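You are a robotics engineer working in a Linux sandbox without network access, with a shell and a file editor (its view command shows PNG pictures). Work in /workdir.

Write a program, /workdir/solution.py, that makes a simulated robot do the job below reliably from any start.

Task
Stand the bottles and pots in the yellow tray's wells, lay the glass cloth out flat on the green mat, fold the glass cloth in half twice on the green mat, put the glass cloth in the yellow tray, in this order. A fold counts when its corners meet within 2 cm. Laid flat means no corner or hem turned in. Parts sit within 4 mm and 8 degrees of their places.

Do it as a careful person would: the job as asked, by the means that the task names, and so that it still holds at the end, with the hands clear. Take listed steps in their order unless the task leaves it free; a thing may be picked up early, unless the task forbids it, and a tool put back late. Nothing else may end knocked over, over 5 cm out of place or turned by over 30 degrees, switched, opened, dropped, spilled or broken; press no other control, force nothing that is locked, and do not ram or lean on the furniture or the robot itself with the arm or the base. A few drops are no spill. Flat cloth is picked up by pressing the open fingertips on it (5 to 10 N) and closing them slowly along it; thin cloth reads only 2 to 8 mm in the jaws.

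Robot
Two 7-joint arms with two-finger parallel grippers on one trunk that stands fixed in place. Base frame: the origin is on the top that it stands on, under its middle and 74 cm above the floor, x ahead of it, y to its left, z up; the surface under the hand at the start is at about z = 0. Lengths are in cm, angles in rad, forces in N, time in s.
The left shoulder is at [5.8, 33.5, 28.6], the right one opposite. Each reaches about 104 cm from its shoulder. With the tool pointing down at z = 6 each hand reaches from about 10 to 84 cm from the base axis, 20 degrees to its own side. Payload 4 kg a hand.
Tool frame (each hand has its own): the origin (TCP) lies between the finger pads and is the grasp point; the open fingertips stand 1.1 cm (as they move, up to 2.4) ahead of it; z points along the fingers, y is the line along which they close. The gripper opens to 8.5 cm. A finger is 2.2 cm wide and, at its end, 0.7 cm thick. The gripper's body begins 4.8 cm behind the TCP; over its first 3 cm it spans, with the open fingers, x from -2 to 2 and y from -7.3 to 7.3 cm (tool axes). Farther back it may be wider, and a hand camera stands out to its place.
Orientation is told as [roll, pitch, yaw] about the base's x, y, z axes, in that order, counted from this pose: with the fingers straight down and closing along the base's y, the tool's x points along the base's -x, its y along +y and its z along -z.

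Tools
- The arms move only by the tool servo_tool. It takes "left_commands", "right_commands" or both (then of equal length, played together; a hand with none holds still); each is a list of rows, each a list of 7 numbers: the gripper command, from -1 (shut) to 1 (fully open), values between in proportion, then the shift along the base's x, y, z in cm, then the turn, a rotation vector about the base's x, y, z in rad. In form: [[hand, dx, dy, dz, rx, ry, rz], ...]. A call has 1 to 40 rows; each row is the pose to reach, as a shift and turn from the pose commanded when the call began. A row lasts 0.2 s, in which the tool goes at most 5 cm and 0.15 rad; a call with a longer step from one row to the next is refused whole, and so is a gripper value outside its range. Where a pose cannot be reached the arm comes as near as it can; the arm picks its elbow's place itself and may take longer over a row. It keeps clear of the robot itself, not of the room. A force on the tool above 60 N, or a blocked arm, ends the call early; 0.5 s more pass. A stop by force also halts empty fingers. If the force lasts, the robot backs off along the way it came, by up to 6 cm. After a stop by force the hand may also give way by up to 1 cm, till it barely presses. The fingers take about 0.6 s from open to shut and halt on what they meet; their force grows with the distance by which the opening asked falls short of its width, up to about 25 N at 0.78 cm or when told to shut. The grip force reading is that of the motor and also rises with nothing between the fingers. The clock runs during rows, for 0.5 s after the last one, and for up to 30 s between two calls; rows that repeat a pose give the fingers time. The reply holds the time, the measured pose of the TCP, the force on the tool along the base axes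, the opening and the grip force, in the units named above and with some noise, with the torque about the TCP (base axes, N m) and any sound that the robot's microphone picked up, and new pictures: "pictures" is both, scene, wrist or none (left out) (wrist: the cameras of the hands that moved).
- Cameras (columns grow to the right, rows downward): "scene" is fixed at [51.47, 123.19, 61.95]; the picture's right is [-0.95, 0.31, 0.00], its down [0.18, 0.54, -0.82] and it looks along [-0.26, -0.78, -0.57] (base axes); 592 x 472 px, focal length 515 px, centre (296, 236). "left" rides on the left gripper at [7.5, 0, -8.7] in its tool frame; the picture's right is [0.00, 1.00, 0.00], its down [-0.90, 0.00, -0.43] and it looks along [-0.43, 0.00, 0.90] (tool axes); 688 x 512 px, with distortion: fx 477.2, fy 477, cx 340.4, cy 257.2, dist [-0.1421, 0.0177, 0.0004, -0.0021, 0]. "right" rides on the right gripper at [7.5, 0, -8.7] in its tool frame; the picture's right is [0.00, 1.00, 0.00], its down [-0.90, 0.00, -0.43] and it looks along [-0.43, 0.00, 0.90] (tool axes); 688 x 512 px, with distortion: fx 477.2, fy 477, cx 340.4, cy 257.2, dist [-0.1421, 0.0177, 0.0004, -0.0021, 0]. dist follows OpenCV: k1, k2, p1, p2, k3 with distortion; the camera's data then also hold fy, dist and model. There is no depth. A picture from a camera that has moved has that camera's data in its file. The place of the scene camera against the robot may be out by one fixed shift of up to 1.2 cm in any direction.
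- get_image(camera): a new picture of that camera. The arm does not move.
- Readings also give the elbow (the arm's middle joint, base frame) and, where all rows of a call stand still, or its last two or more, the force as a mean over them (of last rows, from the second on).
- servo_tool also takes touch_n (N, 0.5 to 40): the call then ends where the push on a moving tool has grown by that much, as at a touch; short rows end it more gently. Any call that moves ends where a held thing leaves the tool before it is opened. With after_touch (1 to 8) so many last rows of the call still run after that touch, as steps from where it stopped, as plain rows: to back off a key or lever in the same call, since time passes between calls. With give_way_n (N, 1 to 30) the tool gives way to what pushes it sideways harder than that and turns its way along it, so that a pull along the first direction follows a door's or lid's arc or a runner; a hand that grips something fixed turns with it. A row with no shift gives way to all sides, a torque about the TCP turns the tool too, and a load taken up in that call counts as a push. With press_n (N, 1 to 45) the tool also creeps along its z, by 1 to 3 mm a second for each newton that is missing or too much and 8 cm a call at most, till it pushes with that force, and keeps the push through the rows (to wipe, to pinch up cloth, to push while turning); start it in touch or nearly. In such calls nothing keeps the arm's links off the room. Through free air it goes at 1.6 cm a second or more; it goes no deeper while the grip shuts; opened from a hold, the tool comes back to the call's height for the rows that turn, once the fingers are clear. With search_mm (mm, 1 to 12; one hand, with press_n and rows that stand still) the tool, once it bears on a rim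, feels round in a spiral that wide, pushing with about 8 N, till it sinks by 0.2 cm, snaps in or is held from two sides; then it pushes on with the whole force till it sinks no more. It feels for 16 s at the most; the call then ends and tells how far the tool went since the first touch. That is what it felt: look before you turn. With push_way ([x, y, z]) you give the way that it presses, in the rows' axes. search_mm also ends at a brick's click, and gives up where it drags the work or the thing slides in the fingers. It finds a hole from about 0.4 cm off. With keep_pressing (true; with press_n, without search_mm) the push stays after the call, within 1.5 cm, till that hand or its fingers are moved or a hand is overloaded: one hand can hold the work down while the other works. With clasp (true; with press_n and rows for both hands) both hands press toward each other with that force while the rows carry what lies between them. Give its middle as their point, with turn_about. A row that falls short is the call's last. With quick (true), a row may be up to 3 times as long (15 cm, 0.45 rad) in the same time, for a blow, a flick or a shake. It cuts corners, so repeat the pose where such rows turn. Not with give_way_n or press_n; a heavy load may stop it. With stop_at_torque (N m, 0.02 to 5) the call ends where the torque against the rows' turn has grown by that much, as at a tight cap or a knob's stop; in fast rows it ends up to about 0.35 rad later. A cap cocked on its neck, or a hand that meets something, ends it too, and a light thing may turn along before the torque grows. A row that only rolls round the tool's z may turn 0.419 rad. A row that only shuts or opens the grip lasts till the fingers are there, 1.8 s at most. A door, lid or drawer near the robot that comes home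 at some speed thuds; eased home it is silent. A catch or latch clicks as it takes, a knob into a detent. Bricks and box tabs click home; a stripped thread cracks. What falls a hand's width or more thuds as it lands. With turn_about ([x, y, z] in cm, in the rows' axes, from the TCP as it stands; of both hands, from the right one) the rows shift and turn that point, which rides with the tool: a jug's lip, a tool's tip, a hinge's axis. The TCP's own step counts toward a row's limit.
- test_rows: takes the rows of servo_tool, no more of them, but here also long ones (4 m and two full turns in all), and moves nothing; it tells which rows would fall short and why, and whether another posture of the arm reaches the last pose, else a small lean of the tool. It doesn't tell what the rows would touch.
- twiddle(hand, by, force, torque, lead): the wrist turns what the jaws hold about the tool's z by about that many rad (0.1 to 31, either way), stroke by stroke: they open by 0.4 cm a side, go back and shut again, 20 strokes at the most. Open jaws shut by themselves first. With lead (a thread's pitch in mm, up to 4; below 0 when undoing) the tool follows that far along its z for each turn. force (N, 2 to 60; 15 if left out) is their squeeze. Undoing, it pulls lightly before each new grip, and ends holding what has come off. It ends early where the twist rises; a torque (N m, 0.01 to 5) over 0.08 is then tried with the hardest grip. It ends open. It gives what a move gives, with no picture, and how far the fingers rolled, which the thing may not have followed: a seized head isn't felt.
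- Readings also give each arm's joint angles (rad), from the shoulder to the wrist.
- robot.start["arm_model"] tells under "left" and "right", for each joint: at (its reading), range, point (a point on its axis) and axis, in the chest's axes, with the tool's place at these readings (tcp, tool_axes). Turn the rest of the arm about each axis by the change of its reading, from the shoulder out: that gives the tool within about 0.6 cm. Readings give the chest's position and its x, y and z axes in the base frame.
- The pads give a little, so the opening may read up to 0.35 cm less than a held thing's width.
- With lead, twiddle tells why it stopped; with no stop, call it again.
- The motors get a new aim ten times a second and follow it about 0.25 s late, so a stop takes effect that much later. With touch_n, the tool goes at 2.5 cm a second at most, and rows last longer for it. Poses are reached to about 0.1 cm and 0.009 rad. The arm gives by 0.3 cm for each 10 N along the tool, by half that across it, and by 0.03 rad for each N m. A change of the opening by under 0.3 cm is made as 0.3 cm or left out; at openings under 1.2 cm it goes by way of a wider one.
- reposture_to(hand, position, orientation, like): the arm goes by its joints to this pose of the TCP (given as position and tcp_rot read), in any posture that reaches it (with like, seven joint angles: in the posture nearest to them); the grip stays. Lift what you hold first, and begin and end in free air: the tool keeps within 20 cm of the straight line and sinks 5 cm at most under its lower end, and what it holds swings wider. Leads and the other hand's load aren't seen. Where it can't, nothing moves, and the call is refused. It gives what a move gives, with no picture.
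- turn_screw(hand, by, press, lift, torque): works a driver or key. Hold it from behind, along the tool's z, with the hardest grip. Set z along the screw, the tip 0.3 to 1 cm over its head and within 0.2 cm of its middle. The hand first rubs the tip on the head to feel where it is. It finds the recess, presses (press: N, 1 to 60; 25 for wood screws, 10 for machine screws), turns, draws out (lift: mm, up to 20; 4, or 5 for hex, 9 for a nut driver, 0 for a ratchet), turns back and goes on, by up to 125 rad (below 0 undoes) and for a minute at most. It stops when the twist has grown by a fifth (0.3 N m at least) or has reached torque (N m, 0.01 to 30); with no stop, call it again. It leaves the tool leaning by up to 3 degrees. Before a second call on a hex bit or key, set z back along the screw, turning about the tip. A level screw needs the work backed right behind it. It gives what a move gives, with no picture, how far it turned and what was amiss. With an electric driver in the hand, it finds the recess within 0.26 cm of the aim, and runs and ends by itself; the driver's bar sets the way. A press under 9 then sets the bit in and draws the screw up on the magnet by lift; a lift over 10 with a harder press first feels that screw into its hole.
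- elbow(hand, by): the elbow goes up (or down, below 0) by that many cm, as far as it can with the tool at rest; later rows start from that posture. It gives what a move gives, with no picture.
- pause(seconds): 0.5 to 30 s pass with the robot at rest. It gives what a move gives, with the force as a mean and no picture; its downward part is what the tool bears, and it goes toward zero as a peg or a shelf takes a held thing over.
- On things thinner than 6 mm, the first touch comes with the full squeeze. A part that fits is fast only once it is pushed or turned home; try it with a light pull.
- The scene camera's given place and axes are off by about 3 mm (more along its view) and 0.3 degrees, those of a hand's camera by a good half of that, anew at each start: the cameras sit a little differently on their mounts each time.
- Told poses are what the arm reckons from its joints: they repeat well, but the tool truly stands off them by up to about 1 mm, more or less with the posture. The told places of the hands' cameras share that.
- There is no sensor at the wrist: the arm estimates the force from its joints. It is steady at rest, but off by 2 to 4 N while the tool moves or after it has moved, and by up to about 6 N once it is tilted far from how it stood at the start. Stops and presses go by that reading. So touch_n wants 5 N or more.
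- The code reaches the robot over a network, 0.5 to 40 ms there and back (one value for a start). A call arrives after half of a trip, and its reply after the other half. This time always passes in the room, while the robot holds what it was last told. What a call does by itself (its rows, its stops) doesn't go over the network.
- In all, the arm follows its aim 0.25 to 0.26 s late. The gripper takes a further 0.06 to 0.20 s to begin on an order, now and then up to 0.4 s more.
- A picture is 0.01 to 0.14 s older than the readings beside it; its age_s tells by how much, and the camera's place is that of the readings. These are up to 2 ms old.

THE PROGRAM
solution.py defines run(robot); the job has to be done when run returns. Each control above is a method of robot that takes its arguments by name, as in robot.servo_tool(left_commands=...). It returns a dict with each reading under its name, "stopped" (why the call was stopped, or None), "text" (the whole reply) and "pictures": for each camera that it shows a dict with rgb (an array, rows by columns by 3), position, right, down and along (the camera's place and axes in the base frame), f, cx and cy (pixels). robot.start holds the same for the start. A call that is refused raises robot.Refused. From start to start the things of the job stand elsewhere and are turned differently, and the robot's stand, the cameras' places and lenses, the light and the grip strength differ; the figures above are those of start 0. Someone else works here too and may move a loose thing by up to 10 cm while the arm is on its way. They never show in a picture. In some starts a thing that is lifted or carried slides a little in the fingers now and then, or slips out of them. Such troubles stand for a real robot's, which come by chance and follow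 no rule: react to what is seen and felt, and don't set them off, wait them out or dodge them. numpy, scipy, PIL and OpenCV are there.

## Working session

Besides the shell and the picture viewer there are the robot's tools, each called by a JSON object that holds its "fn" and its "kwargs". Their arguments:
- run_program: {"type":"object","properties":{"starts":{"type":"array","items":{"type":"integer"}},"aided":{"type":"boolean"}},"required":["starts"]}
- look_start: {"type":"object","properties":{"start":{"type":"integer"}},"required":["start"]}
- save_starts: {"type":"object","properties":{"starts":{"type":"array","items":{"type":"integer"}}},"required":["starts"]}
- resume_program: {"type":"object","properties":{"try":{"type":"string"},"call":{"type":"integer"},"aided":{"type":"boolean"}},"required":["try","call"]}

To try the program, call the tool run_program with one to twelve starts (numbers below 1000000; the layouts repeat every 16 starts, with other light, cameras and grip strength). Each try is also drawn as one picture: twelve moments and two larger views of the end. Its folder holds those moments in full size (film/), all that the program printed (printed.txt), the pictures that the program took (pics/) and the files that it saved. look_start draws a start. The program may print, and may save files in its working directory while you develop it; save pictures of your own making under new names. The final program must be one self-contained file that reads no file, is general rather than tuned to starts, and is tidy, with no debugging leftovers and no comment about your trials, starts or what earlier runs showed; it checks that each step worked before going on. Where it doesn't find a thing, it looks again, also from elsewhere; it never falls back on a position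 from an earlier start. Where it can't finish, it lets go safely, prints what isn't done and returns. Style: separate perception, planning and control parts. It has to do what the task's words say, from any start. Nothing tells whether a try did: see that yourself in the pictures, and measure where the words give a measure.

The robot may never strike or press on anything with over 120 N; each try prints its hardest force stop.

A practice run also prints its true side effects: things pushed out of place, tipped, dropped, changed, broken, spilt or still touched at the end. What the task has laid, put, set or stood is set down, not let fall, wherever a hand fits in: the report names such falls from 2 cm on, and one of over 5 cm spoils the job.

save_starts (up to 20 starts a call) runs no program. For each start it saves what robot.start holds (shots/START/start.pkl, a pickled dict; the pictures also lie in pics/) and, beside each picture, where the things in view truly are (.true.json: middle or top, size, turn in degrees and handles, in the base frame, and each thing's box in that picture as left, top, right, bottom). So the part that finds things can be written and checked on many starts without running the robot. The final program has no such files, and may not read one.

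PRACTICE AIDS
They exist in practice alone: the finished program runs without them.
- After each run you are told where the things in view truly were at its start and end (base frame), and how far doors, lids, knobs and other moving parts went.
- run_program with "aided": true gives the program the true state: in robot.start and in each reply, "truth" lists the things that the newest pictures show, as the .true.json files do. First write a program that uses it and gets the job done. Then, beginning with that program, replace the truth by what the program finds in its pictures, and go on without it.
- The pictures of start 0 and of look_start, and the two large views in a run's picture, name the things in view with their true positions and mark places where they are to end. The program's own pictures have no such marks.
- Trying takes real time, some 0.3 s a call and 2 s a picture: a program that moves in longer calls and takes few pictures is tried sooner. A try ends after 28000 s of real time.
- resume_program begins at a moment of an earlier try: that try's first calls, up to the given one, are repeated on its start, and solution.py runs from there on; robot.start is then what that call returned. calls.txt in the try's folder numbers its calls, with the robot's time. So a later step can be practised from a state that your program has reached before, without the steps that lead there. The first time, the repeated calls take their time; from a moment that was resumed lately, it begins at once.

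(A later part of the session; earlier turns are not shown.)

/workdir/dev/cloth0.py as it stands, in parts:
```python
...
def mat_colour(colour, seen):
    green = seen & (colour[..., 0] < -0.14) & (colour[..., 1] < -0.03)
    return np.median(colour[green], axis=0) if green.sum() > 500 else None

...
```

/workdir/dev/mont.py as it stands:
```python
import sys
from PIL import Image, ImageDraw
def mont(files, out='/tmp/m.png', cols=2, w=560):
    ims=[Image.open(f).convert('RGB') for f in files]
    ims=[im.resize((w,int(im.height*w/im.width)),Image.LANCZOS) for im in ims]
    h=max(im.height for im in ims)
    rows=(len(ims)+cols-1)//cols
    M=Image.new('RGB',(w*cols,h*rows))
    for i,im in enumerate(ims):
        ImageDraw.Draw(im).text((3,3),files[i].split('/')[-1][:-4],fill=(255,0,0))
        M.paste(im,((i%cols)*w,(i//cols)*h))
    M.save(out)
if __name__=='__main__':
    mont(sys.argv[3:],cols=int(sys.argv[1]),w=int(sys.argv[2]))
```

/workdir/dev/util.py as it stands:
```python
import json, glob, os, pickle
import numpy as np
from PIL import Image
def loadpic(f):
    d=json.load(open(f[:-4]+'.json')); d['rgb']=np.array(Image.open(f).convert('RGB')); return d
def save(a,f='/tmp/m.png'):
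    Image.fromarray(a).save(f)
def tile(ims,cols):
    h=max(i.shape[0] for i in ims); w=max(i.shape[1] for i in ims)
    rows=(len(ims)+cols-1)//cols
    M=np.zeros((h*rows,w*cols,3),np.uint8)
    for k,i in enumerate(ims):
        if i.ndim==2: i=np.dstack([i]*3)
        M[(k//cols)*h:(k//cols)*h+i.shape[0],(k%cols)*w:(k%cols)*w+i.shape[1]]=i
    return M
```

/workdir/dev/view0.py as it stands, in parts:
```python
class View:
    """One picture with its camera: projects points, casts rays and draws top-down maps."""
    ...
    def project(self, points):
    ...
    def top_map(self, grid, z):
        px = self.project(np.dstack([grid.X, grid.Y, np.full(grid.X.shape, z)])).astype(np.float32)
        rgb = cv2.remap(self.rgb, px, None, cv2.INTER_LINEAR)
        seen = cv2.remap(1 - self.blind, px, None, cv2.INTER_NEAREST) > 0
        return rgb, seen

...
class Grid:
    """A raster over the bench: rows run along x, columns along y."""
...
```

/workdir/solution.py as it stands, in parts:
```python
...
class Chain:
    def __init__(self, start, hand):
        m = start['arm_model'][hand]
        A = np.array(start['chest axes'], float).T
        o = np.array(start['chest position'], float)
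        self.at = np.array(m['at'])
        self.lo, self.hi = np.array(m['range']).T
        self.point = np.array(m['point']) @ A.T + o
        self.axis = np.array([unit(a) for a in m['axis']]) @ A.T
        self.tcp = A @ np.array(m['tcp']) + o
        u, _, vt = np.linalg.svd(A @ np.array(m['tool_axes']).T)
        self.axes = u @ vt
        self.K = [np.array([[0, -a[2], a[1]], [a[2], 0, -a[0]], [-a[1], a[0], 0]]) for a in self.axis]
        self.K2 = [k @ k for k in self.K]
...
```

{"fn": "run_program", "kwargs": {"starts": [15]}}

```text
start 15: the program ran to its end; ended at 52 s after 15 calls; force stops 0; side effects: none; picture: runs/006_start15/film.png
truly, at the start (base frame, cm): resin bottle middle [18.2, 7.1, 4.1], turned 148.0 degrees; hardener bottle middle [9.0, 68.1, 3.3], turned -128.0 degrees; pigment pot middle [1.6, 20.5, 2.1], turned -29.0 degrees; gel coat pot middle [0.6, 81.5, 2.4], turned -64.0 degrees; glass cloth middle [32.5, 8.6, 1.7], its own corners [[25.0, 3.6, 0.3], [28.4, 15.6, 0.1], [25.8, 19.6, 1.8], [45.9, 2.6, 0.2]], 33% lying open; green mat top [23.5, 43.0, 0.3], turned -90.0 degrees; yellow tray top [32.1, 77.5, 0.4], turned -90.0 degrees; shackle pack middle [28.5, -15.0, 0.8], turned 5.0 degrees; yellow tray middle [28.5, 77.5, 1.2], turned 90.0 degrees; brown mailer right inner wall middle [32.0, -26.6, 0.2], turned to 0.0 degrees (shut 90.0, open 0.0)
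truly, at the end (base frame, cm): resin bottle middle [18.2, 7.1, 4.1], turned 148.0 degrees; hardener bottle middle [10.0, 64.4, 1.5], turned 151.0 degrees; pigment pot middle [1.6, 20.5, 2.1], turned -29.0 degrees; gel coat pot middle [0.6, 81.5, 2.4], turned -64.0 degrees; glass cloth middle [32.5, 8.6, 1.7], its own corners [[25.0, 3.6, 0.3], [28.4, 15.6, 0.1], [25.8, 19.6, 1.8], [45.9, 2.6, 0.2]], 33% lying open; green mat top [23.5, 43.0, 0.3], turned -90.0 degrees; yellow tray top [31.6, 85.3, 0.4], turned -101.0 degrees; shackle pack middle [28.5, -15.0, 0.8], turned 5.0 degrees; brown mailer right inner wall middle [32.0, -26.6, 0.2], turned to 0.0 degrees (shut 90.0, open 0.0)
truly, parts that move: brown mailer right inner wall turns from 90 (shut) to 0 (open) degrees: 0 at the start, 0 to 0 on the way, 0 at the end
time: 51.6
left_position: [28.13, 12.02, 13.56]
left_tcp_rot: [0.031, 1.462, 0.033]
left_force: [-0.1, 0.1, -0.1]
left_wrist_torque: [-0.02, 0.02, 0.16]
left_opening: 8.51
left_finger_force: 0.0
left_joint angles: [0.33, 1.223, -0.086, 1.333, -0.379, 1.983, 2.854]
left_elbow: [43.58, 20.72, 43.01]
right_position: [37.32, 4.71, 24.67]
right_tcp_rot: [0.0, 0.0, 0.0]
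right_force: [-0.4, -0.1, 0.8]
right_wrist_torque: [0.03, -0.06, 0.02]
right_opening: 8.51
right_finger_force: 0.1
right_joint angles: [0.862, 0.478, -0.019, 1.428, 0.009, 1.236, 2.258]
right_elbow: [19.0, -18.71, 65.88]
chest position: [0.01, -0.01, 28.58]
chest axes: [[1.0, 0.0, 0.0], [0.0, 1.0, 0.0], [0.0, 0.0, 1.0]]
{'stopped': None, 'text': 'right hand would fall short: row 2 (row 2: the arm would meet the other arm; short by 50.8 cm and 0.0 rad; no clear posture reaches the last pose from here)', 'right hand would fall short': 'row 2 (row 2: the arm would meet the other arm; short by 50.8 cm and 0.0 rad; no clear posture reaches the last pose from here)', 'pictures': {}}
```

```bash
cd /workdir/runs; D=$(ls -d 006*); cut -c1-200 $D/log.txt; cd ..; python3 dev/mont.py 3 460 $(ls runs/$D/pics/0*.png | tail -n +5)
```

```text
[2.6 s sim, 3 real] jump left 2.6 s [-0.96  0.73  0.    1.42  0.38  1.28 -2.34] [-0.93  0.73  0.06  1.42  0.34  1.27 -2.32] [24.03 77.52 14.89] None
[6.6 s sim, 6 real] jump left 4.0 s [-1.17  0.41  0.    2.29  1.37  0.17 -1.73] [-1.12  0.4   0.06  2.29  1.34  0.15 -1.71] [18.02 73.99 10.93] None
[18.3 s sim, 14 real] jump left 11.7 s [-1.76  0.56  0.    1.76 -0.53  0.98  2.1 ] [-1.76  0.56 -0.01  1.76 -0.53  0.98  2.09] [10.97 77.49 14.92] None
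[32.9 s sim, 26 real] jump left 14.6 s [-0.69  1.38  0.    1.2   0.84  1.9  -2.74] [-0.68  1.37  0.04  1.21  0.81  1.87 -2.72] [19.87 72.67  7.96] None
[35.6 s sim, 29 real] jump left 2.7 s [-0.05  0.94  0.69  1.62  0.29  2.01 -2.43] [-0.05  0.94  0.69  1.62  0.29  2.01 -2.43] [21.95 50.82 29.93] None
[51.6 s sim, 39 real] jump left 16.0 s [ 0.38  1.22  0.    1.34 -0.41  2.01  2.92] [ 0.33  1.22 -0.09  1.33 -0.38  1.98  2.85] [28.13 12.02 13.56] None
[51.6 s sim, 40 real] REFUSED right [ 20.79135694 -11.58271388  15.41390723] it found no way there; nothing moved
[51.6 s sim, 40 real] NO POSTURE right [ 39.24265728 -12.2633304   38.0891688 ] [-3.14159265  1.50489916  2.83870779]
```

View /tmp/m.png

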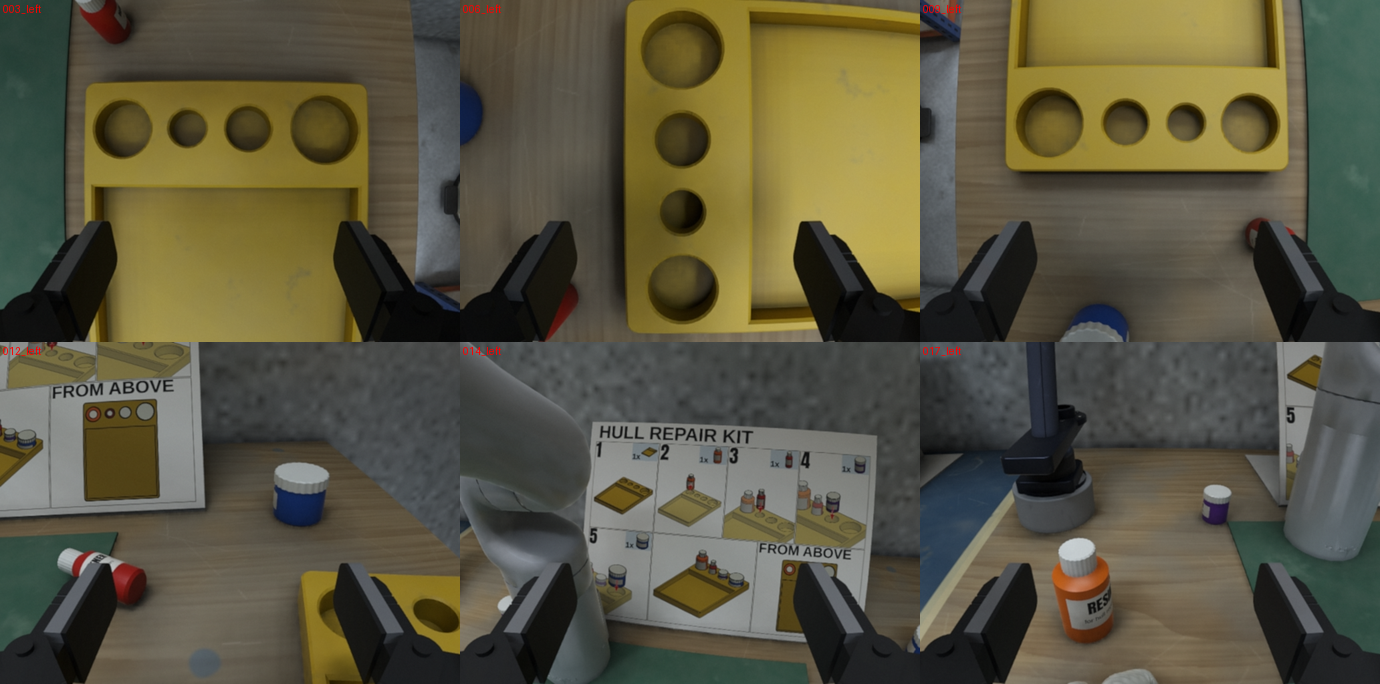

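```bash
cd /workdir/dev && cat > /tmp/t.py <<'EOF'
for f in ('base0','view0','cloth0','util'): exec(open(f'/workdir/dev/{f}.py').read())
ims=[]
G=Grid(13.5,23,66,89,0.025)
for n in ('003','009'):
    a,_=View(loadpic(f'/workdir/runs/006_start15/pics/{n}_left.png')).top_map(G,2.4)
    a=np.clip(a*1.4,0,255).astype(np.uint8)
    ims.append(a)
# pole model overlay on scene pictures
def ov(s,crop):
    v=View(loadpic(f'/workdir/shots/{s}/pics/000_scene.png')); im=cv2.resize(v.rgb,None,fx=1,fy=1)
    for z in range(0,90,10):
        for x,col in ((0,(255,0,0)),(-10,(0,255,0))):
            p=v.project([x,0,z]); cv2.circle(im,(int(p[0]),int(p[1])),2,col,-1)
    dy={8:-10,11:0,4:0,13:0}[s]
    for y in (18.5,60.5):
        for x,z in ((-1.5,0),(-10,0),(-10,10),(-10,20),(-15,20),(-15,25),(-20,25)):
            p=v.project([x,y+dy,z]); cv2.circle(im,(int(p[0]),int(p[1])),2,(0,0,255),-1)
    return im[crop[1]:crop[3],crop[0]:crop[2]]
b=tile([ov(11,(0,0,300,330)),ov(13,(240,0,570,330))],2)
b=cv2.resize(b,None,fx=1.4,fy=1.4)
save(np.vstack([tile(ims,1),b[:,:920]]))
EOF
python3 /tmp/t.py
```

```text
(no output)
```

View /tmp/m.png

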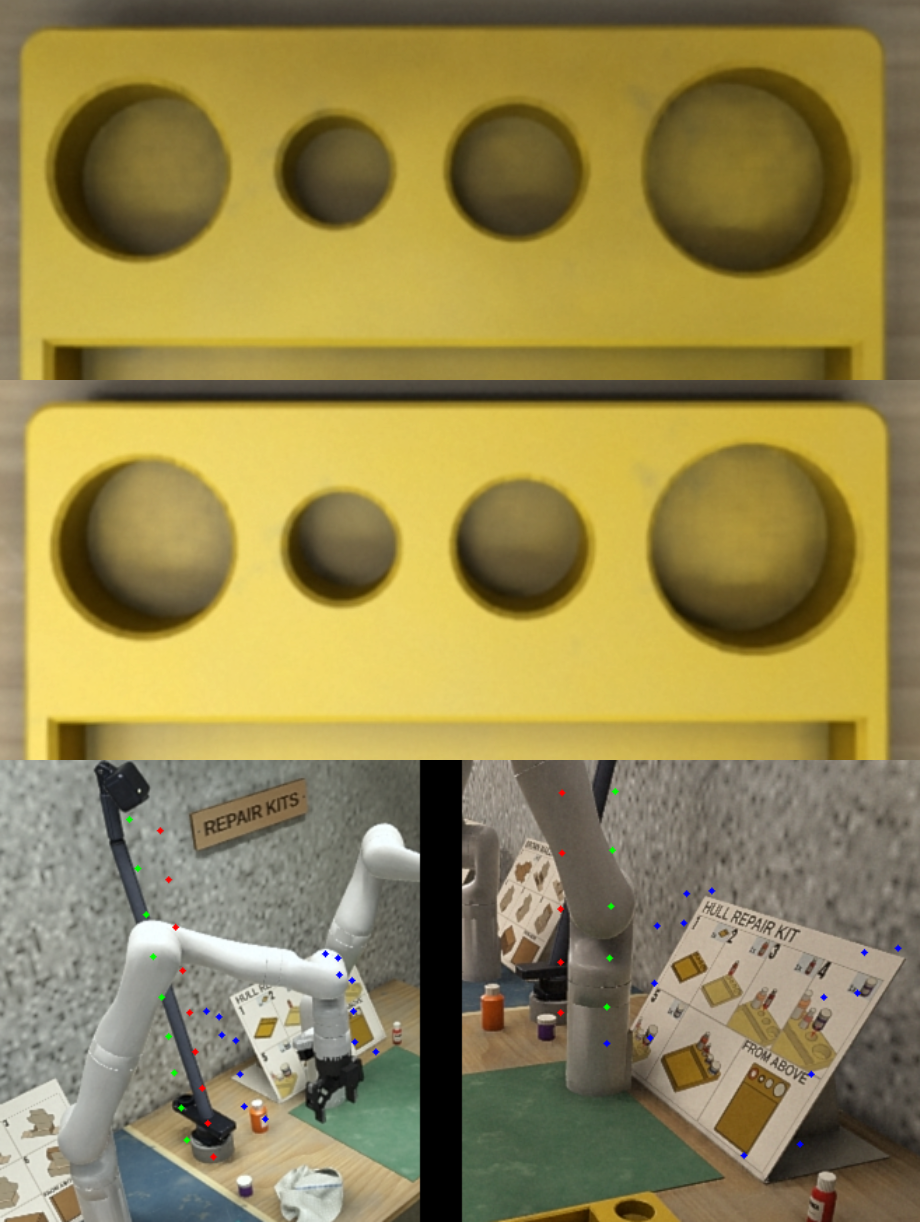

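```bash
mkdir -p /workdir/src && cd /workdir/src && cat > 10_head.py <<'EOF'
"""Packs the hull repair kit.

The bottles and pots go into the yellow tray's wells; the glass cloth is spread on the green mat,
folded in half twice and laid in the tray.

Parts: the kit's measures, geometry, perception, planning, control, and the job that joins them.
Lengths are in cm, angles in rad, places in the robot's base frame. A pose is (position, axes).
"""
from collections import namedtuple
from dataclasses import dataclass

import cv2
import numpy as np
from scipy.ndimage import gaussian_filter1d
from scipy.optimize import least_squares
from scipy.spatial.transform import Rotation

# ======================================================================================
# The kit and the hands
# ======================================================================================

HANDS = ('left', 'right')
OPEN = 8.5
CAMERA_MOUNT = np.array([7.5, 0.0, -8.7])
CAMERA_PITCH = np.arctan2(0.43, 0.903)

MAT_SIDE = 41.6
MAT_TOP = 0.3
CLOTH_SIDE = 32.0

# The tray's own x runs from its wells toward its recess.
TRAY_SIZE = np.array([28.8, 21.6])
TRAY_TOP = 2.4
TRAY_FLOOR = 0.4
RECESS_AT = np.array([3.6, 0.0])
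RECESS_SIDE = 19.6


@dataclass(frozen=True)
class Container:
    name: str
    radius: float        # of the body
    shoulder: float      # height at which the body ends
    cap_radius: float
    height: float
    grip_height: float   # where the pads take it
    grip_width: float
    hue: tuple           # log(red / green) and log(blue / green) of the body
    well_at: tuple       # in the tray's own frame
    well_radius: float


CONTAINERS = (
    Container('resin bottle', 2.1, 6.0, 1.3, 8.2, 4.4, 4.2, (0.75, -0.9), (-10.8, -7.9), 2.25),
    Container('hardener bottle', 1.3, 4.8, 0.9, 6.5, 3.6, 2.6, (1.4, 0.0), (-10.8, -3.0), 1.45),
    Container('pigment pot', 1.6, 3.1, 1.7, 4.1, 3.6, 3.4, (0.55, 0.9), (-10.8, 1.5), 1.75),
    Container('gel coat pot', 2.5, 3.6, 2.6, 4.7, 3.9, 5.2, (-0.8, 0.7), (-10.8, 7.3), 2.65),
)


class Trouble(Exception):
    """A step did not work out; the caller looks again and tries anew."""


EOF
cat > 20_geometry.py <<'EOF'
# ======================================================================================
# Geometry
# ======================================================================================

X, Y, UP = np.eye(3)
FINGERS_DOWN = np.diag([-1.0, 1.0, -1.0])


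def norm(v):
    return np.linalg.norm(v, axis=-1)


def unit(v):
    v = np.asarray(v, float)
    return v / (np.linalg.norm(v) + 1e-12)


def wrap(angle):
    return (angle + np.pi) % (2 * np.pi) - np.pi


def heading(v):
    return np.arctan2(v[1], v[0])


def direction(angle):
    return np.array([np.cos(angle), np.sin(angle)])


def left_of(v):
    return np.array([-v[1], v[0]])


def cross2(a, b):
    return a[..., 0] * b[..., 1] - a[..., 1] * b[..., 0]


def at(xy, z=0.0):
    return np.array([xy[0], xy[1], z], float)


def turn(axis, angle):
    return Rotation.from_rotvec(unit(axis) * angle).as_matrix()


def turn_between(start, end):
    return Rotation.from_matrix(end @ start.T).as_rotvec()


def nearest_rotation(matrix):
    u, _, vt = np.linalg.svd(matrix)
    return u @ vt


def hand_axes(yaw, lean=0.0):
    """Fingers down, closing across the heading yaw. The camera is on the side opposite to that
    heading; a positive lean swings the fingertips toward the camera's side."""
    return turn(UP, yaw) @ turn(Y, lean) @ FINGERS_DOWN


def fingertip_reach(opening):
    """How far the fingertips stand ahead of the TCP."""
    return 2.4 - 1.3 * (max(opening - 0.9, 0.0) / 7.6) ** 2


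def camera_over(xy, height, yaw, slant):
    """The tool's pose from which its camera sees xy in mid picture, slant away from the vertical."""
    axes = hand_axes(yaw, CAMERA_PITCH - slant)
    eye = at(xy - direction(yaw) * height * np.tan(slant), height)
    return eye - axes @ CAMERA_MOUNT, axes


@dataclass
class Frame:
    """A place and a heading on the bench."""
    origin: np.ndarray
    yaw: float

    @property
    def axes(self):
        return np.array([direction(self.yaw), left_of(direction(self.yaw))])

    def to_base(self, local):
        return self.origin + np.asarray(local, float) @ self.axes

    def to_local(self, xy):
        return (np.asarray(xy, float)[..., :2] - self.origin) @ self.axes.T


def box_distance(local, half):
    """Signed distance from a box with the given half sizes."""
    d = np.abs(local) - half
    return norm(np.maximum(d, 0)) + np.minimum(d.max(-1), 0)


def segment_distance(points, a, b):
    a, b = np.asarray(a, float), np.asarray(b, float)
    t = np.clip((points - a) @ (b - a) / ((b - a) @ (b - a) + 1e-12), 0, 1)
    return norm(points - a - t[..., None] * (b - a))


def fit_line(points):
    """A point on the best line, its direction from first to last point, and the worst misfit."""
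    centre = points.mean(0)
    along = np.linalg.svd(points - centre, full_matrices=False)[2][0]
    if along @ (points[-1] - points[0]) < 0:
        along = -along
    return centre, along, np.abs(cross2(points - centre, along)).max()


def lines_meet(p, d, q, e):
    return p + d * cross2(q - p, e) / (cross2(d, e) + 1e-9)


EOF
cat > 30_perception.py <<'EOF'
# ======================================================================================
# Perception
# ======================================================================================

# Colours are told as log(red / green) and log(blue / green), less those of the mat.
CLOTH_HUE = np.array([0.30, 0.17])
WOOD_HUE = np.array([0.44, -0.04])


class Grid:
    """A raster over the bench: rows run along x, columns along y."""

    def __init__(self, low, high, step):
        self.origin, self.step = np.array(low, float), step
        self.xy = np.stack(np.meshgrid(*[np.arange(a, b, step) for a, b in zip(low, high)], indexing='ij'), -1)

    @classmethod
    def around(cls, centre, reach, step):
        return cls(np.asarray(centre) - reach, np.asarray(centre) + reach, step)

    def to_xy(self, pixel):
        return self.origin + np.asarray(pixel, float)[..., ::-1] * self.step

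    def to_pixel(self, xy):
        return ((np.asarray(xy, float)[..., :2] - self.origin) / self.step)[..., ::-1]

    def disc(self, radius):
        n = 2 * int(round(radius / self.step)) + 1
        return cv2.getStructuringElement(cv2.MORPH_ELLIPSE, (n, n))

    def value_at(self, image, xy):
        col, row = np.moveaxis(np.round(self.to_pixel(xy)).astype(int), -1, 0)
        return image[np.clip(row, 0, image.shape[0] - 1), np.clip(col, 0, image.shape[1] - 1)]


class View:
    """One picture with its camera. It keeps track of the pixels that the robot itself hides."""

    def __init__(self, picture, mount_error=np.zeros(3)):
        self.rgb = np.ascontiguousarray(picture['rgb'], np.uint8)
        self.axes = nearest_rotation(np.array([picture[k] for k in ('right', 'down', 'along')], float))
        self.eye = np.array(picture['position'], float) + mount_error @ self.axes
        self.focal = np.array([picture['f'], picture.get('fy', picture['f'])], float)
        self.centre = np.array([picture['cx'], picture['cy']], float)
        self.dist = np.array(picture.get('dist', np.zeros(5)), float)
        self.clear = np.ones(self.rgb.shape[:2], np.uint8)
        logs = np.log(cv2.GaussianBlur(self.rgb.astype(np.float32), (0, 0), 0.7) + 4)
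        self.colour = np.dstack([logs[..., 0] - logs[..., 1], logs[..., 2] - logs[..., 1], logs[..., 1]])
        self.mat_colour = np.array([-0.28, -0.22, 4.75])

    def project(self, points):
        c = (np.asarray(points, float) - self.eye) @ self.axes.T
        x, y = np.moveaxis(c[..., :2] / np.maximum(c[..., 2:], 1e-3), -1, 0)
        r2 = np.minimum(x * x + y * y, 1.6)
        k1, k2, p1, p2, k3 = self.dist[:5]
        scale = 1 + r2 * (k1 + r2 * (k2 + r2 * k3))
        bent = np.stack([x * scale + 2 * p1 * x * y + p2 * (r2 + 2 * x * x),
                         y * scale + 2 * p2 * x * y + p1 * (r2 + 2 * y * y)], -1)
        return np.clip(bent * self.focal + self.centre, -5000, 5000)

    def lift(self, xy, z_from, z_to):
        """Where the line of sight through a point at one height passes another height."""
        return self.eye[:2] + (xy - self.eye[:2]) * (self.eye[2] - z_to) / (self.eye[2] - z_from)

    def top_map(self, grid, z):
        """Hues and brightness on the level plane at z, and which cells of it are seen."""
        pixel = self.project(np.dstack([grid.xy, np.full(grid.xy.shape[:2], z)])).astype(np.float32)
        colour = cv2.remap(self.colour, pixel, None, cv2.INTER_LINEAR, borderMode=cv2.BORDER_REPLICATE)
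        return colour - self.mat_colour, cv2.remap(self.clear, pixel, None, cv2.INTER_NEAREST) > 0

    def hide(self, balls):
        """Marks as unseen what lies behind the balls (rows of x, y, z, radius)."""
        ring = np.linspace(0, 2 * np.pi, 12, endpoint=False)[:, None]
        for *centre, radius in balls:
            sight = centre - self.eye
            distance = norm(sight)
            if sight @ self.axes[2] < 0.4 * distance or distance < 1.3 * radius:
                continue
            across = unit(np.cross(sight, self.axes[1]))
            spokes = np.cos(ring) * across + np.sin(ring) * np.cross(sight / distance, across)
            rim = centre + 1.04 * radius / np.sqrt(1 - (radius / distance) ** 2) * spokes
            cv2.fillConvexPoly(self.clear, cv2.convexHull(np.round(self.project(rim)).astype(np.int32)), 0)

    def green_colour(self):
        """The mat's colour in this picture, if enough of it shows."""
        green = (self.clear > 0) & (self.colour[..., 0] < -0.15) & (self.colour[..., 1] < -0.04)
        return np.median(self.colour[green], axis=0) if green.mean() > 0.03 else None


def is_green(colour):
    return norm(colour[..., :2]) < 0.17


def is_yellow(colour):
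    return (colour[..., 1] < -0.33) & (np.abs(colour[..., 0] - 0.48) < 0.2)


def woodiness(colour):
    """0 for the hue of white things, 1 for the hue of the bench."""
    span = WOOD_HUE - CLOTH_HUE
    return (colour[..., :2] - CLOTH_HUE) @ span / (span @ span)


def is_white(colour):
    return (norm(colour[..., :2] - CLOTH_HUE) < 0.15) & (colour[..., 2] > 0.0)


def largest_patch(mask):
    count, labels, stats, _ = cv2.connectedComponentsWithStats(mask.astype(np.uint8))
    return labels == 1 + np.argmax(stats[1:, cv2.CC_STAT_AREA]) if count > 1 else mask


def border_of(patch, seen, grid):
    """Points on a patch's outer border, and whether each has a free view on both sides."""
    contour = max(cv2.findContours(patch.astype(np.uint8), cv2.RETR_EXTERNAL, cv2.CHAIN_APPROX_NONE)[0], key=len)
    points = grid.to_xy(contour[:, 0])
    free = cv2.erode(seen.astype(np.uint8), grid.disc(0.5), borderValue=0)
    return points, grid.value_at(free, points) > 0


def find_rectangle(member, seen, grid, size):
    """The frame of a rectangle of known size that a partly hidden patch fills, or None."""
    patch = largest_patch(cv2.morphologyEx((member & seen).astype(np.uint8), cv2.MORPH_OPEN, grid.disc(0.25)))
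    if patch.sum() * grid.step ** 2 < 0.25 * size[0] * size[1]:
        return None
    points, free = border_of(patch, seen, grid)
    votes = cv2.resize(np.where(patch, 1.0, -1.0 * seen).astype(np.float32), None, fx=0.25, fy=0.25,
                       interpolation=cv2.INTER_AREA)
    window = Grid.around((0, 0), norm(size) / 2, 4 * grid.step)
    best = (-np.inf, None)
    for yaw in np.arange(-np.pi / 2, np.pi / 2, 0.05):
        inside = box_distance(Frame(np.zeros(2), yaw).to_local(window.xy), size / 2) < 0
        _, score, _, where = cv2.minMaxLoc(cv2.filter2D(votes, -1, inside.astype(np.float32),
                                                        borderType=cv2.BORDER_CONSTANT))
        best = max(best, (score, (*grid.to_xy(4 * np.array(where) + 1.5), yaw)), key=lambda item: item[0])

    def misfit(v):
        return box_distance(Frame(v[:2], v[2]).to_local(points[free]), size / 2)

    if free.sum() * grid.step < size[1]:
        return None
    fit = least_squares(misfit, best[1], loss='cauchy', f_scale=0.25, x_scale=[1, 1, 0.05])
    return Frame(fit.x[:2], fit.x[2]) if np.mean(np.abs(fit.fun) < 0.5) > 0.5 else None


def find_mat(view):
    grid = Grid.around(view.eye[:2] - [15, 0], np.array([45, 55]), 0.2)
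    colour, seen = view.top_map(grid, MAT_TOP)
    mat = find_rectangle(is_green(colour), seen, grid, np.array([MAT_SIDE, MAT_SIDE]))
    return mat and Frame(mat.origin, wrap(4 * mat.yaw) / 4)


def find_bench_edge(view, mat):
    """The x at which the bench ends beyond the mat."""
    grid = Grid(mat.origin + [MAT_SIDE / 2 + 0.5, -15], mat.origin + [MAT_SIDE / 2 + 15, 15], 0.1)
    colour, seen = view.top_map(grid, 0.0)
    hue = np.median(colour[..., :2], axis=1)
    off_bench = (norm(hue - np.median(hue[3:15], axis=0)) > 0.07) | (seen.mean(1) < 0.5)
    off_bench[:10] = False
    return grid.xy[np.argmax(off_bench) if off_bench.any() else -1, 0, 0]


def find_circle(view, guess, z, radius, sign, search, far_side=False):
    """Centre and clarity (0 to 1) of a level circle that is brighter (sign 1) or darker (-1) than
    its surroundings. With far_side, only the part of the rim away from the camera counts."""
    grid = Grid.around(guess, radius + search + 0.3, 0.03)
    colour, seen = view.top_map(grid, z)
    shade = colour[..., 2] + (colour[..., 1].clip(max=CLOTH_HUE[1]) if sign > 0 else 0)
    shade = cv2.GaussianBlur(shade.astype(np.float32), (0, 0), 1.3)
    slope = np.stack(np.gradient(shade, grid.step), -1)
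    slope *= (seen / (norm(slope) + 1.0))[..., None]
    reach = int((radius + 0.2) / grid.step)
    offset = np.stack(np.mgrid[-reach:reach + 1, -reach:reach + 1], -1) * grid.step
    outward = offset / (norm(offset)[..., None] + 1e-9)
    weight = np.exp(-0.5 * ((norm(offset) - radius) / 0.05) ** 2)
    if far_side:
        weight *= np.where(outward @ unit(guess - view.eye[:2]) > -0.35, 1.0, 0.15)
    weight /= weight.sum()
    score = sum(cv2.filter2D(slope[..., k].astype(np.float32), -1, (-sign * weight * outward[..., k]).astype(np.float32),
                             borderType=cv2.BORDER_CONSTANT) for k in (0, 1))
    score[norm(grid.xy - guess) > search] = -1
    peak = np.unravel_index(np.argmax(score), score.shape)
    near = np.maximum(score - 0.93 * score[peak], 0) * (norm(grid.xy - grid.xy[peak]) < 0.2) + 1e-15
    return (grid.xy * near[..., None]).sum((0, 1)) / near.sum(), float(score[peak])


def find_well(view, kind, guess, search=0.7):
    centre, clarity = find_circle(view, guess, TRAY_TOP - 0.05, kind.well_radius, -1, search)
    return centre if clarity > 0.33 else None


def find_cap(view, kind, guess, floor=0.0, search=1.2):
    centre, clarity = find_circle(view, guess, floor + kind.height - 0.05, kind.cap_radius - 0.03, 1, search, True)
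    grid = Grid.around(centre, 0.5 * kind.cap_radius, 0.1)
    colour, _ = view.top_map(grid, floor + kind.height)
    return centre if clarity > 0.33 and is_white(colour).mean() > 0.8 else None


def find_tray(view):
    """The tray's frame; of the two ways round, that in which its recess shows where it should."""
    grid = Grid.around(view.eye[:2] - [15, 0], np.array([40, 45]), 0.15)
    colour, seen = view.top_map(grid, TRAY_TOP - 0.4)
    yellow = cv2.morphologyEx(is_yellow(colour).astype(np.uint8), cv2.MORPH_CLOSE, grid.disc(0.6)) > 0
    tray = find_rectangle(yellow, seen, grid, TRAY_SIZE)
    if tray is None:
        return None
    shade, seen = view.top_map(grid, TRAY_TOP)

    def unevenness(frame):
        spots = frame.to_base([(-10.8, y) for y in np.arange(-9.5, 9.5, 0.15)])
        values = grid.value_at(shade, spots)[grid.value_at(seen, spots)]
        return norm(np.diff(values[::3], axis=0)).mean() if len(values) > 20 else 0.03

    return max(tray, Frame(tray.origin, wrap(tray.yaw + np.pi)), key=unevenness)


def body_pixels(colour, view, kind):
    hue = colour[..., :2] - CLOTH_HUE
    want = np.array(kind.hue)
    along = hue @ unit(want)
    return (along > 0.5 * norm(want)) & (np.abs(cross2(hue, unit(want))) < 0.35 * along)


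def find_standing(view, kind, on_bench):
    """Where a container stands: a white cap at its height over a body of its colour."""
    grid = Grid.around(view.eye[:2] - [18, 0], np.array([34, 40]), 0.15)

    def share(mask, radius):
        disc = grid.disc(radius).astype(np.float32)
        return cv2.filter2D(mask.astype(np.float32), -1, disc / disc.sum())

    colour, seen = view.top_map(grid, kind.height)
    cap = share(is_white(colour) & seen, 0.8 * kind.cap_radius)
    coloured = []
    for z in (0.4, 0.5 * kind.shoulder, kind.shoulder):
        colour, seen = view.top_map(grid, z)
        coloured.append(share(body_pixels(colour, view, kind) & seen, kind.radius))
    score = np.where((cap > 0.85) & on_bench(grid.xy), np.mean(coloured, axis=0), 0)
    for _ in range(3):
        peak = np.unravel_index(np.argmax(score), score.shape)
        if score[peak] < 0.04:
            break
        centre = find_cap(view, kind, grid.xy[peak])
        if centre is not None:
            return centre
        score[norm(grid.xy - grid.xy[peak]) < 2.5] = 0
    return None


def mount_error_from(views, tray):
    """The shift of a hand camera on its mount (picture axes), from views of the wells taken
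    from opposite sides, and the tray's frame that goes with it. None if the wells don't show."""
    sightings = [(view, kind, find_well(view, kind, tray.to_base(kind.well_at), 1.2))
                 for view in views for kind in CONTAINERS]
    sightings = [s for s in sightings if s[2] is not None]
    if min(sum(s[0] is view for s in sightings) for view in views) < 3:
        return None

    def misfit(v):
        frame, errors = Frame(v[3:5], v[5]), [v[:3] * 0.1]
        for view, kind, centre in sightings:
            shift = v[:3] @ view.axes
            errors.append(view.lift(centre, TRAY_TOP, TRAY_TOP - shift[2]) + shift[:2] - frame.to_base(kind.well_at))
        return np.concatenate(errors)

    fit = least_squares(misfit, [0, 0, 0, *tray.origin, tray.yaw], loss='soft_l1', f_scale=0.05)
    return (fit.x[:3], Frame(fit.x[3:5], fit.x[5])) if np.abs(fit.fun[3:]).mean() < 0.08 else None


EOF
cat > 40_planning.py <<'EOF'
# ======================================================================================
# Planning: the arms, the room, and ways through it
# ======================================================================================

SAFE_HEIGHT = 20.0


def fill_box(low, high, radius):
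    """Balls (rows of x, y, z, radius) that fill a box."""
    ticks = [np.linspace(a + radius, b - radius, max(1, int(np.ceil((b - a) / radius)) - 1)) for a, b in zip(low, high)]
    centres = np.stack(np.meshgrid(*ticks), -1).reshape(-1, 3)
    return np.c_[centres, np.full(len(centres), radius)]


def fill_rod(a, b, radius):
    centres = np.linspace(a, b, int(norm(np.subtract(b, a)) / 2.5) + 2)
    return np.c_[centres, np.full(len(centres), radius)]


def placed(balls, pose):
    return np.c_[pose[0] + balls[:, :3] @ pose[1].T, balls[:, 3]]


def finger_balls(opening):
    """The fingers and their links, in the tool frame."""
    inner, tip = opening / 2, fingertip_reach(opening)
    one = np.vstack([fill_box((-1.15, inner - 0.05, tip - 4.0), (1.15, inner + 0.85, tip + 0.05), 0.45),
                     fill_box((-1.0, inner + 0.2, tip - 4.0), (1.0, inner + 1.6, tip - 1.6), 0.7),
                     fill_box((-1.9, inner - 0.2, tip - 6.4), (1.9, inner + 2.8, tip - 3.9), 0.9)])
    return np.vstack([one, one * [1, -1, 1, 1]])


HAND_BODY = np.vstack([fill_box((-2, -7.3, -9.0), (2, 7.3, -4.8), 1.5),
                       fill_box((3, -2.4, -12.5), (10.2, 2.4, -7.0), 1.5),
                       fill_box((3, -4.8, -20.0), (10.2, 4.8, -14.5), 2.0),
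                       fill_box((-7, -2.5, -12.5), (-3, 2.5, -8.0), 1.5),
                       fill_rod((0, 0, -11.5), (0, 0, -31.0), 4.7)])


def hand_balls(pose, opening):
    return placed(np.vstack([finger_balls(opening), HAND_BODY]), pose)


class Arm:
    """The kinematics of one arm."""

    def __init__(self, start, hand):
        model = start['arm_model'][hand]
        chest, origin = np.array(start['chest axes'], float).T, np.array(start['chest position'], float)
        self.low, self.high = np.array(model['range']).T + [[0.03], [-0.03]]
        self.points = np.array(model['point']) @ chest.T + origin
        self.pivots = np.array([unit(a) for a in model['axis']]) @ chest.T
        self.tool = (chest @ model['tcp'] + origin, nearest_rotation(chest @ np.array(model['tool_axes']).T))
        self.tool, self.points, self.pivots = self.forward(-np.array(model['at']))
        self.base = self.points[0, :2]

    def forward(self, joints):
        """The tool's pose, and a point on each joint's axis with that axis."""
        axes, shift = np.eye(3), np.zeros(3)
        points, pivots = np.zeros((7, 3)), np.zeros((7, 3))
        for i, step in enumerate(Rotation.from_rotvec(self.pivots * np.asarray(joints)[:, None]).as_matrix()):
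            points[i], pivots[i] = axes @ self.points[i] + shift, axes @ self.pivots[i]
            axes = axes @ step
            shift = points[i] - axes @ self.points[i]
        return (axes @ self.tool[0] + shift, axes @ self.tool[1]), points, pivots

    def follow(self, pose, joints):
        """The joints near the given ones that reach the pose, or None."""
        joints = np.array(joints, float)
        for _ in range(15):
            (position, axes), points, pivots = self.forward(joints)
            error = np.r_[(pose[0] - position) / 30, turn_between(axes, pose[1])]
            if norm(error) < 2e-3:
                return joints
            jacobian = np.vstack([np.cross(pivots, position - points).T / 30, pivots.T]) * [1, 1, 0.3, 1, 1, 1, 1]
            step = jacobian.T @ np.linalg.solve(jacobian @ jacobian.T + 1e-3 * np.eye(6), error)
            step[2] *= 0.3
            joints = np.clip(joints + step * min(1, 0.4 / np.abs(step).max()), self.low, self.high)
        return None

    def posture(self, pose):
        """The joints that reach the pose with the elbow at its highest, or None."""
        upper, lower = norm(self.points[3] - self.points[1]), norm(self.points[5] - self.points[3])
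        span = pose[0] - pose[1][:, 2] * norm(self.tool[0] - self.points[5]) - at(self.base, self.points[1, 2])
        bend = (span @ span - upper ** 2 - lower ** 2) / (2 * upper * lower)
        if not np.cos(self.high[3]) < bend < 0.97:
            return None
        elbow = np.arccos(bend)
        shoulder = np.arctan2(norm(span[:2]), span[2]) - np.arctan2(lower * np.sin(elbow), upper + lower * bend)
        joints = np.array([heading(span) * np.sign(self.pivots[0, 2]), shoulder, 0, elbow, 0, 0, 0])
        (_, axes), _, pivots = self.forward(joints)
        wrist = nearest_rotation(np.column_stack([np.cross(pivots[5], pivots[4]), pivots[5], pivots[4]]))
        a, b, c = Rotation.from_matrix(wrist.T @ pose[1] @ axes.T @ wrist).as_euler('ZYZ')
        if abs(a) > np.pi / 2:
            a, b, c = wrap(a + np.pi), -b, wrap(c + np.pi)
        joints[4:] = a, b, c * np.sign(pivots[6] @ pivots[4])
        if np.any(joints < self.low) or np.any(joints > self.high):
            return None
        return self.follow(pose, joints)

    def column_balls(self):
        return fill_rod(at(self.base, 1.0), at(self.base, self.points[1, 2]), 4.9)

    def link_balls(self, joints):
        points = self.forward(joints)[1]
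        return np.vstack([fill_rod(points[1], points[3], 5.6), fill_rod(points[3], points[5], 5.2)])

    def balls(self, joints, opening):
        return np.vstack([self.link_balls(joints), hand_balls(self.forward(joints)[0], opening)])


class Room:
    """What is known of the bench and the things on it, as room to keep clear of."""

    def __init__(self, arms):
        self.arms = arms
        self.mat = None
        self.bench_edge = None
        self.tray = None
        self.standing = {}   # container: (x, y, z) of its foot

    def surface(self, xy):
        return MAT_TOP if np.abs(self.mat.to_local(xy)).max() < MAT_SIDE / 2 else 0.0

    def fixed_distance(self, p):
        """Distance from the camera pole between the arms, and from the wall and the instruction
        board behind the mat."""
        pole = segment_distance(p, (0, 0, 8), (-13, 0, 75)) - 2.2
        foot = np.maximum(segment_distance(p[..., :2], (-0.5, 0), (-10, 0)) - 5.8, p[..., 2] - 11)
        if self.mat is None:
            return np.minimum(pole, foot)
        back, side = np.moveaxis(self.mat.to_local(p), -1, 0)
        board = np.maximum.reduce([(back + 25.0) * 0.82 + p[..., 2] * 0.57, np.abs(side + 2) - 22, p[..., 2] - 26])
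        return np.minimum.reduce([pole, foot, board, back + 48.5])

    def on_bench(self, xy):
        free = self.fixed_distance(np.concatenate([xy, np.zeros_like(xy[..., :1])], -1)) > 0
        return free & (xy[..., 0] < self.bench_edge)

    def clearance(self, balls, skip=None):
        p, gaps = balls[:, :3], []
        if self.tray is not None:
            gaps.append(box_distance(np.c_[self.tray.to_local(p), p[:, 2]], np.r_[TRAY_SIZE / 2, TRAY_TOP - 0.6]))
        for kind, foot in self.standing.items():
            if kind is not skip:
                off = norm(p[:, :2] - foot[:2])
                for radius, top in ((kind.radius, kind.shoulder + 0.4), (kind.cap_radius, kind.height)):
                    gaps.append(box_distance(np.c_[off, p[:, 2] - foot[2]], (radius, top)))
        return float((np.minimum.reduce(gaps + [self.fixed_distance(p)]) - balls[:, 3]).min())

    def hand_clearance(self, pose, opening, skip=None):
        """The gap between a hand and the room, the arms' columns included."""
        balls = hand_balls(pose, opening)
        columns = [(segment_distance(balls[:, :3], at(arm.base), at(arm.base, arm.points[1, 2])) - balls[:, 3]).min() - 6.0
                   for arm in self.arms.values()]
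        return min(self.clearance(balls, skip), *columns)

    def swing_is_clear(self, hand, start, end, opening):
        """Whether the straight way between two postures keeps well off everything."""
        for joints in np.linspace(start, end, 3 + int(np.abs(end - start).max() / 0.15))[1:-1]:
            balls = self.arms[hand].balls(joints, opening)
            if self.clearance(balls) < 1.5 or (balls[:, 2] - balls[:, 3]).min() < 9:
                return False
        return True

    def can_follow(self, hand, poses, joints=None):
        """Whether the arm can pass through the poses in turn, with its links clear."""
        arm = self.arms[hand]
        joints = arm.posture(poses[0]) if joints is None else joints
        for pose in poses:
            joints = None if joints is None else arm.follow(pose, joints)
            if joints is None or abs(joints[2]) > 1.0 or self.clearance(arm.link_balls(joints)) < 2:
                return False
        return True


def between(start, end, step=3.0, step_turn=0.25):
    """Poses along the straight way from one pose to another, the first left out."""
    spin = turn_between(start[1], end[1])
    count = max(1, int(np.ceil(max(norm(end[0] - start[0]) / step, norm(spin) / step_turn))))
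    return [(start[0] + s * (end[0] - start[0]), Rotation.from_rotvec(s * spin).as_matrix() @ start[1])
            for s in np.arange(1, count + 1) / count]


def raised(pose, by):
    return pose[0] + by * UP, pose[1]


def at_safe_height(pose):
    return raised(pose, max(0.0, SAFE_HEIGHT - pose[0][2]))


def wrist_twist(arm, xy, yaw):
    """A hand's yaw, counted from the middle of the wrist's range at that place."""
    return wrap(yaw - heading(xy - arm.base) - np.pi)


# ======================================================================================
# Planning: bottles and pots
# ======================================================================================

Hold = namedtuple('Hold', 'yaw lean')


def holding_pose(kind, foot, hold):
    """The tool's pose when it holds a container that stands at foot."""
    axes = hand_axes(hold.yaw, hold.lean)
    ahead = fingertip_reach(kind.grip_width) - 1.25 + 0.9 * abs(np.sin(hold.lean))
    return foot + kind.grip_height * UP - ahead * axes[:, 2], axes


def plan_holds(room, kind, foot, well):
    """How to take a container, and how to hold it over its well: (take, put, opening) or None."""
    arm = room.arms['left']

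    def options(spot, lean, opening, yaws):
        for yaw in yaws:
            twist = abs(wrist_twist(arm, spot[:2], yaw))
            pose = holding_pose(kind, spot, Hold(yaw, lean))
            if twist < 2.5 and arm.posture(pose) is not None:
                gap = min(room.hand_clearance(raised(pose, up), opening, kind) for up in (0, 2, 5, 12))
                yield gap, twist, Hold(yaw, lean)

    def best(spot, lean, opening, yaws, least, enough):
        found = [(2 * max(0, enough - gap) + 0.3 * twist, hold)
                 for gap, twist, hold in options(spot, lean, opening, yaws) if gap > least]
        for cost, hold in sorted(found):
            pose = holding_pose(kind, spot, hold)
            if room.can_follow('left', between(at_safe_height(pose), raised(pose, -0.5))):
                return cost, hold
        return None

    plans = []
    for lean in (0.0, -0.25, 0.25, -0.45, 0.45, -0.6):
        put = best(well, lean, kind.grip_width + 1.2, room.tray.yaw + np.arange(12) * np.pi / 6, 0.1, 0.8)
        for spare in (3.0, 1.6):
            opening = min(OPEN, kind.grip_width + spare)
            take = put and best(foot, lean, opening, np.arange(24) * np.pi / 12, 0.3, 2.0)
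            if take:
                plans.append((take[0] + put[0] + 4 * abs(lean) + 0.3 * (3 - spare), take[1], put[1], opening))
        if plans and min(plans)[0] < 1.3 + 4 * abs(lean):
            break
    return min(plans)[1:] if plans else None


def plan_carry(room, kind, start, take, end, put, cloth):
    """Poses that take an upright container round the arm's column from start to end (its foot),
    no higher than the things on the way ask for."""
    arm = room.arms['left']
    (near, far), angles = [norm(p[:2] - arm.base) for p in (start, end)], [heading(p[:2] - arm.base) for p in (start, end)]
    twists = wrist_twist(arm, start[:2], take.yaw), wrist_twist(arm, end[:2], put.yaw)
    count = int(max(abs(angles[1] - angles[0]) * 35 + abs(far - near), 14 * abs(twists[1] - twists[0])) / 2.5) + 3
    for bulge in (0, 6, 12, 20):
        spots, holds, heights = [], [], []
        for s in np.linspace(0, 1, count):
            angle = angles[0] + s * (angles[1] - angles[0])
            spots.append(arm.base + direction(angle) * (near + s * (far - near) + bulge * np.sin(np.pi * s) ** 0.7))
            holds.append(Hold(angle + np.pi + twists[0] + s * (twists[1] - twists[0]), take.lean))
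            for z in np.arange(1.5, 16):
                foot = at(spots[-1], z)
                load = np.c_[np.linspace(foot, foot + kind.height * UP, 4) + kind.radius * UP, np.full(4, kind.radius)]
                load[0] = (*(foot + 0.6 * kind.radius * UP), 1.2 * kind.radius)
                over_cloth = cloth is not None and z < 7.5 and cloth.distance(spots[-1]) < 3 + kind.radius
                if not over_cloth and room.clearance(load, kind) > 0.4 and \
                        room.hand_clearance(holding_pose(kind, foot, holds[-1]), kind.grip_width, kind) > 1.0:
                    break
            heights.append(z)
        heights = [max(h - 1.5 * max(0, abs(i - k) - 1) for k, h in enumerate(heights)) for i in range(count)]
        heights[-1] = max(heights[-1], end[2])
        poses = [holding_pose(kind, at(xy, z), hold) for xy, z, hold in zip(spots, heights, holds)]
        if room.can_follow('left', poses):
            return poses
    return None


EOF
cat > 60_control.py <<'EOF'
# ======================================================================================
# Control
# ======================================================================================

ROW_TIME = 0.2


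def grip_command(opening):
    return float(np.clip(2 * opening / OPEN - 1, -1, 1))


class Rig:
    """The robot: moves in absolute poses, and pictures with the robot's own parts masked."""

    def __init__(self, robot):
        self.robot, self.state = robot, robot.start
        self.arms = {hand: Arm(robot.start, hand) for hand in HANDS}
        self.room = Room(self.arms)
        self.aim = {hand: self.pose(hand) for hand in HANDS}
        self.asked = {hand: 0.0 if self.opening(hand) < 1 else self.opening(hand) for hand in HANDS}
        self.mount_error = {hand: np.zeros(3) for hand in HANDS}
        self.mat_colour = {}

    def pose(self, hand):
        axes = Rotation.from_euler('xyz', self.state[hand + '_tcp_rot']).as_matrix() @ FINGERS_DOWN
        return np.array(self.state[hand + '_position'], float), axes

    def joints(self, hand):
        return np.array(self.state[hand + '_joint angles'], float)

    def opening(self, hand):
        return float(self.state[hand + '_opening'])

    def look(self, hand):
        view = View(self.robot.get_image(camera=hand)['pictures'][hand], self.mount_error[hand])
        view.hide(placed(finger_balls(self.opening(hand)) + [0, 0, 0, 0.2], self.pose(hand)))
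        for name, arm in self.arms.items():
            view.hide(arm.column_balls())
            view.hide(arm.link_balls(self.joints(name)) if name == hand else arm.balls(self.joints(name), self.opening(name)))
        green = view.green_colour()
        if green is not None:
            self.mat_colour[hand] = green
        view.mat_colour = self.mat_colour.get(hand, view.mat_colour)
        return view

    def send(self, rows, **options):
        """One call: rows is {hand: [(pose, opening), ...]}. Tells whether it ran to its end."""
        commands = {hand + '_commands': [[grip_command(opening), *map(float, pose[0] - self.aim[hand][0]),
                                          *map(float, turn_between(self.aim[hand][1], pose[1]))]
                                         for pose, opening in steps] for hand, steps in rows.items()}
        try:
            self.state = self.robot.servo_tool(**commands, **options)
        except self.robot.Refused as why:
            raise Trouble(f'a move was refused ({why})')
        arrived = not self.state['stopped']
        for hand, steps in rows.items():
            goal, self.asked[hand] = steps[-1]
            position, axes = self.pose(hand)
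            miss = norm(position - goal[0])
            if 'press_n' not in options and (miss > 0.8 or norm(turn_between(axes, goal[1])) > 0.06):
                arrived = False
            self.aim[hand] = goal if arrived and miss < 0.15 else (position, axes)
        return arrived

    def play(self, rows, **options):
        """Any number of rows, in as many calls as they need."""
        while len(next(iter(rows.values()))):
            count = min(40, *[sum(np.cumprod([norm(turn_between(self.aim[hand][1], pose[1])) < 2.6 for pose, _ in steps]))
                              for hand, steps in rows.items()])
            if not self.send({hand: steps[:count] for hand, steps in rows.items()}, **options):
                return False
            rows = {hand: steps[count:] for hand, steps in rows.items()}
        return True

    def try_move(self, paths, speed=20.0, opening=None, **options):
        """Moves each hand through its poses, all hands in step. Tells whether they arrived."""
        rows, now = {hand: [] for hand in paths}, dict(self.aim)
        for goals in zip(*paths.values()):
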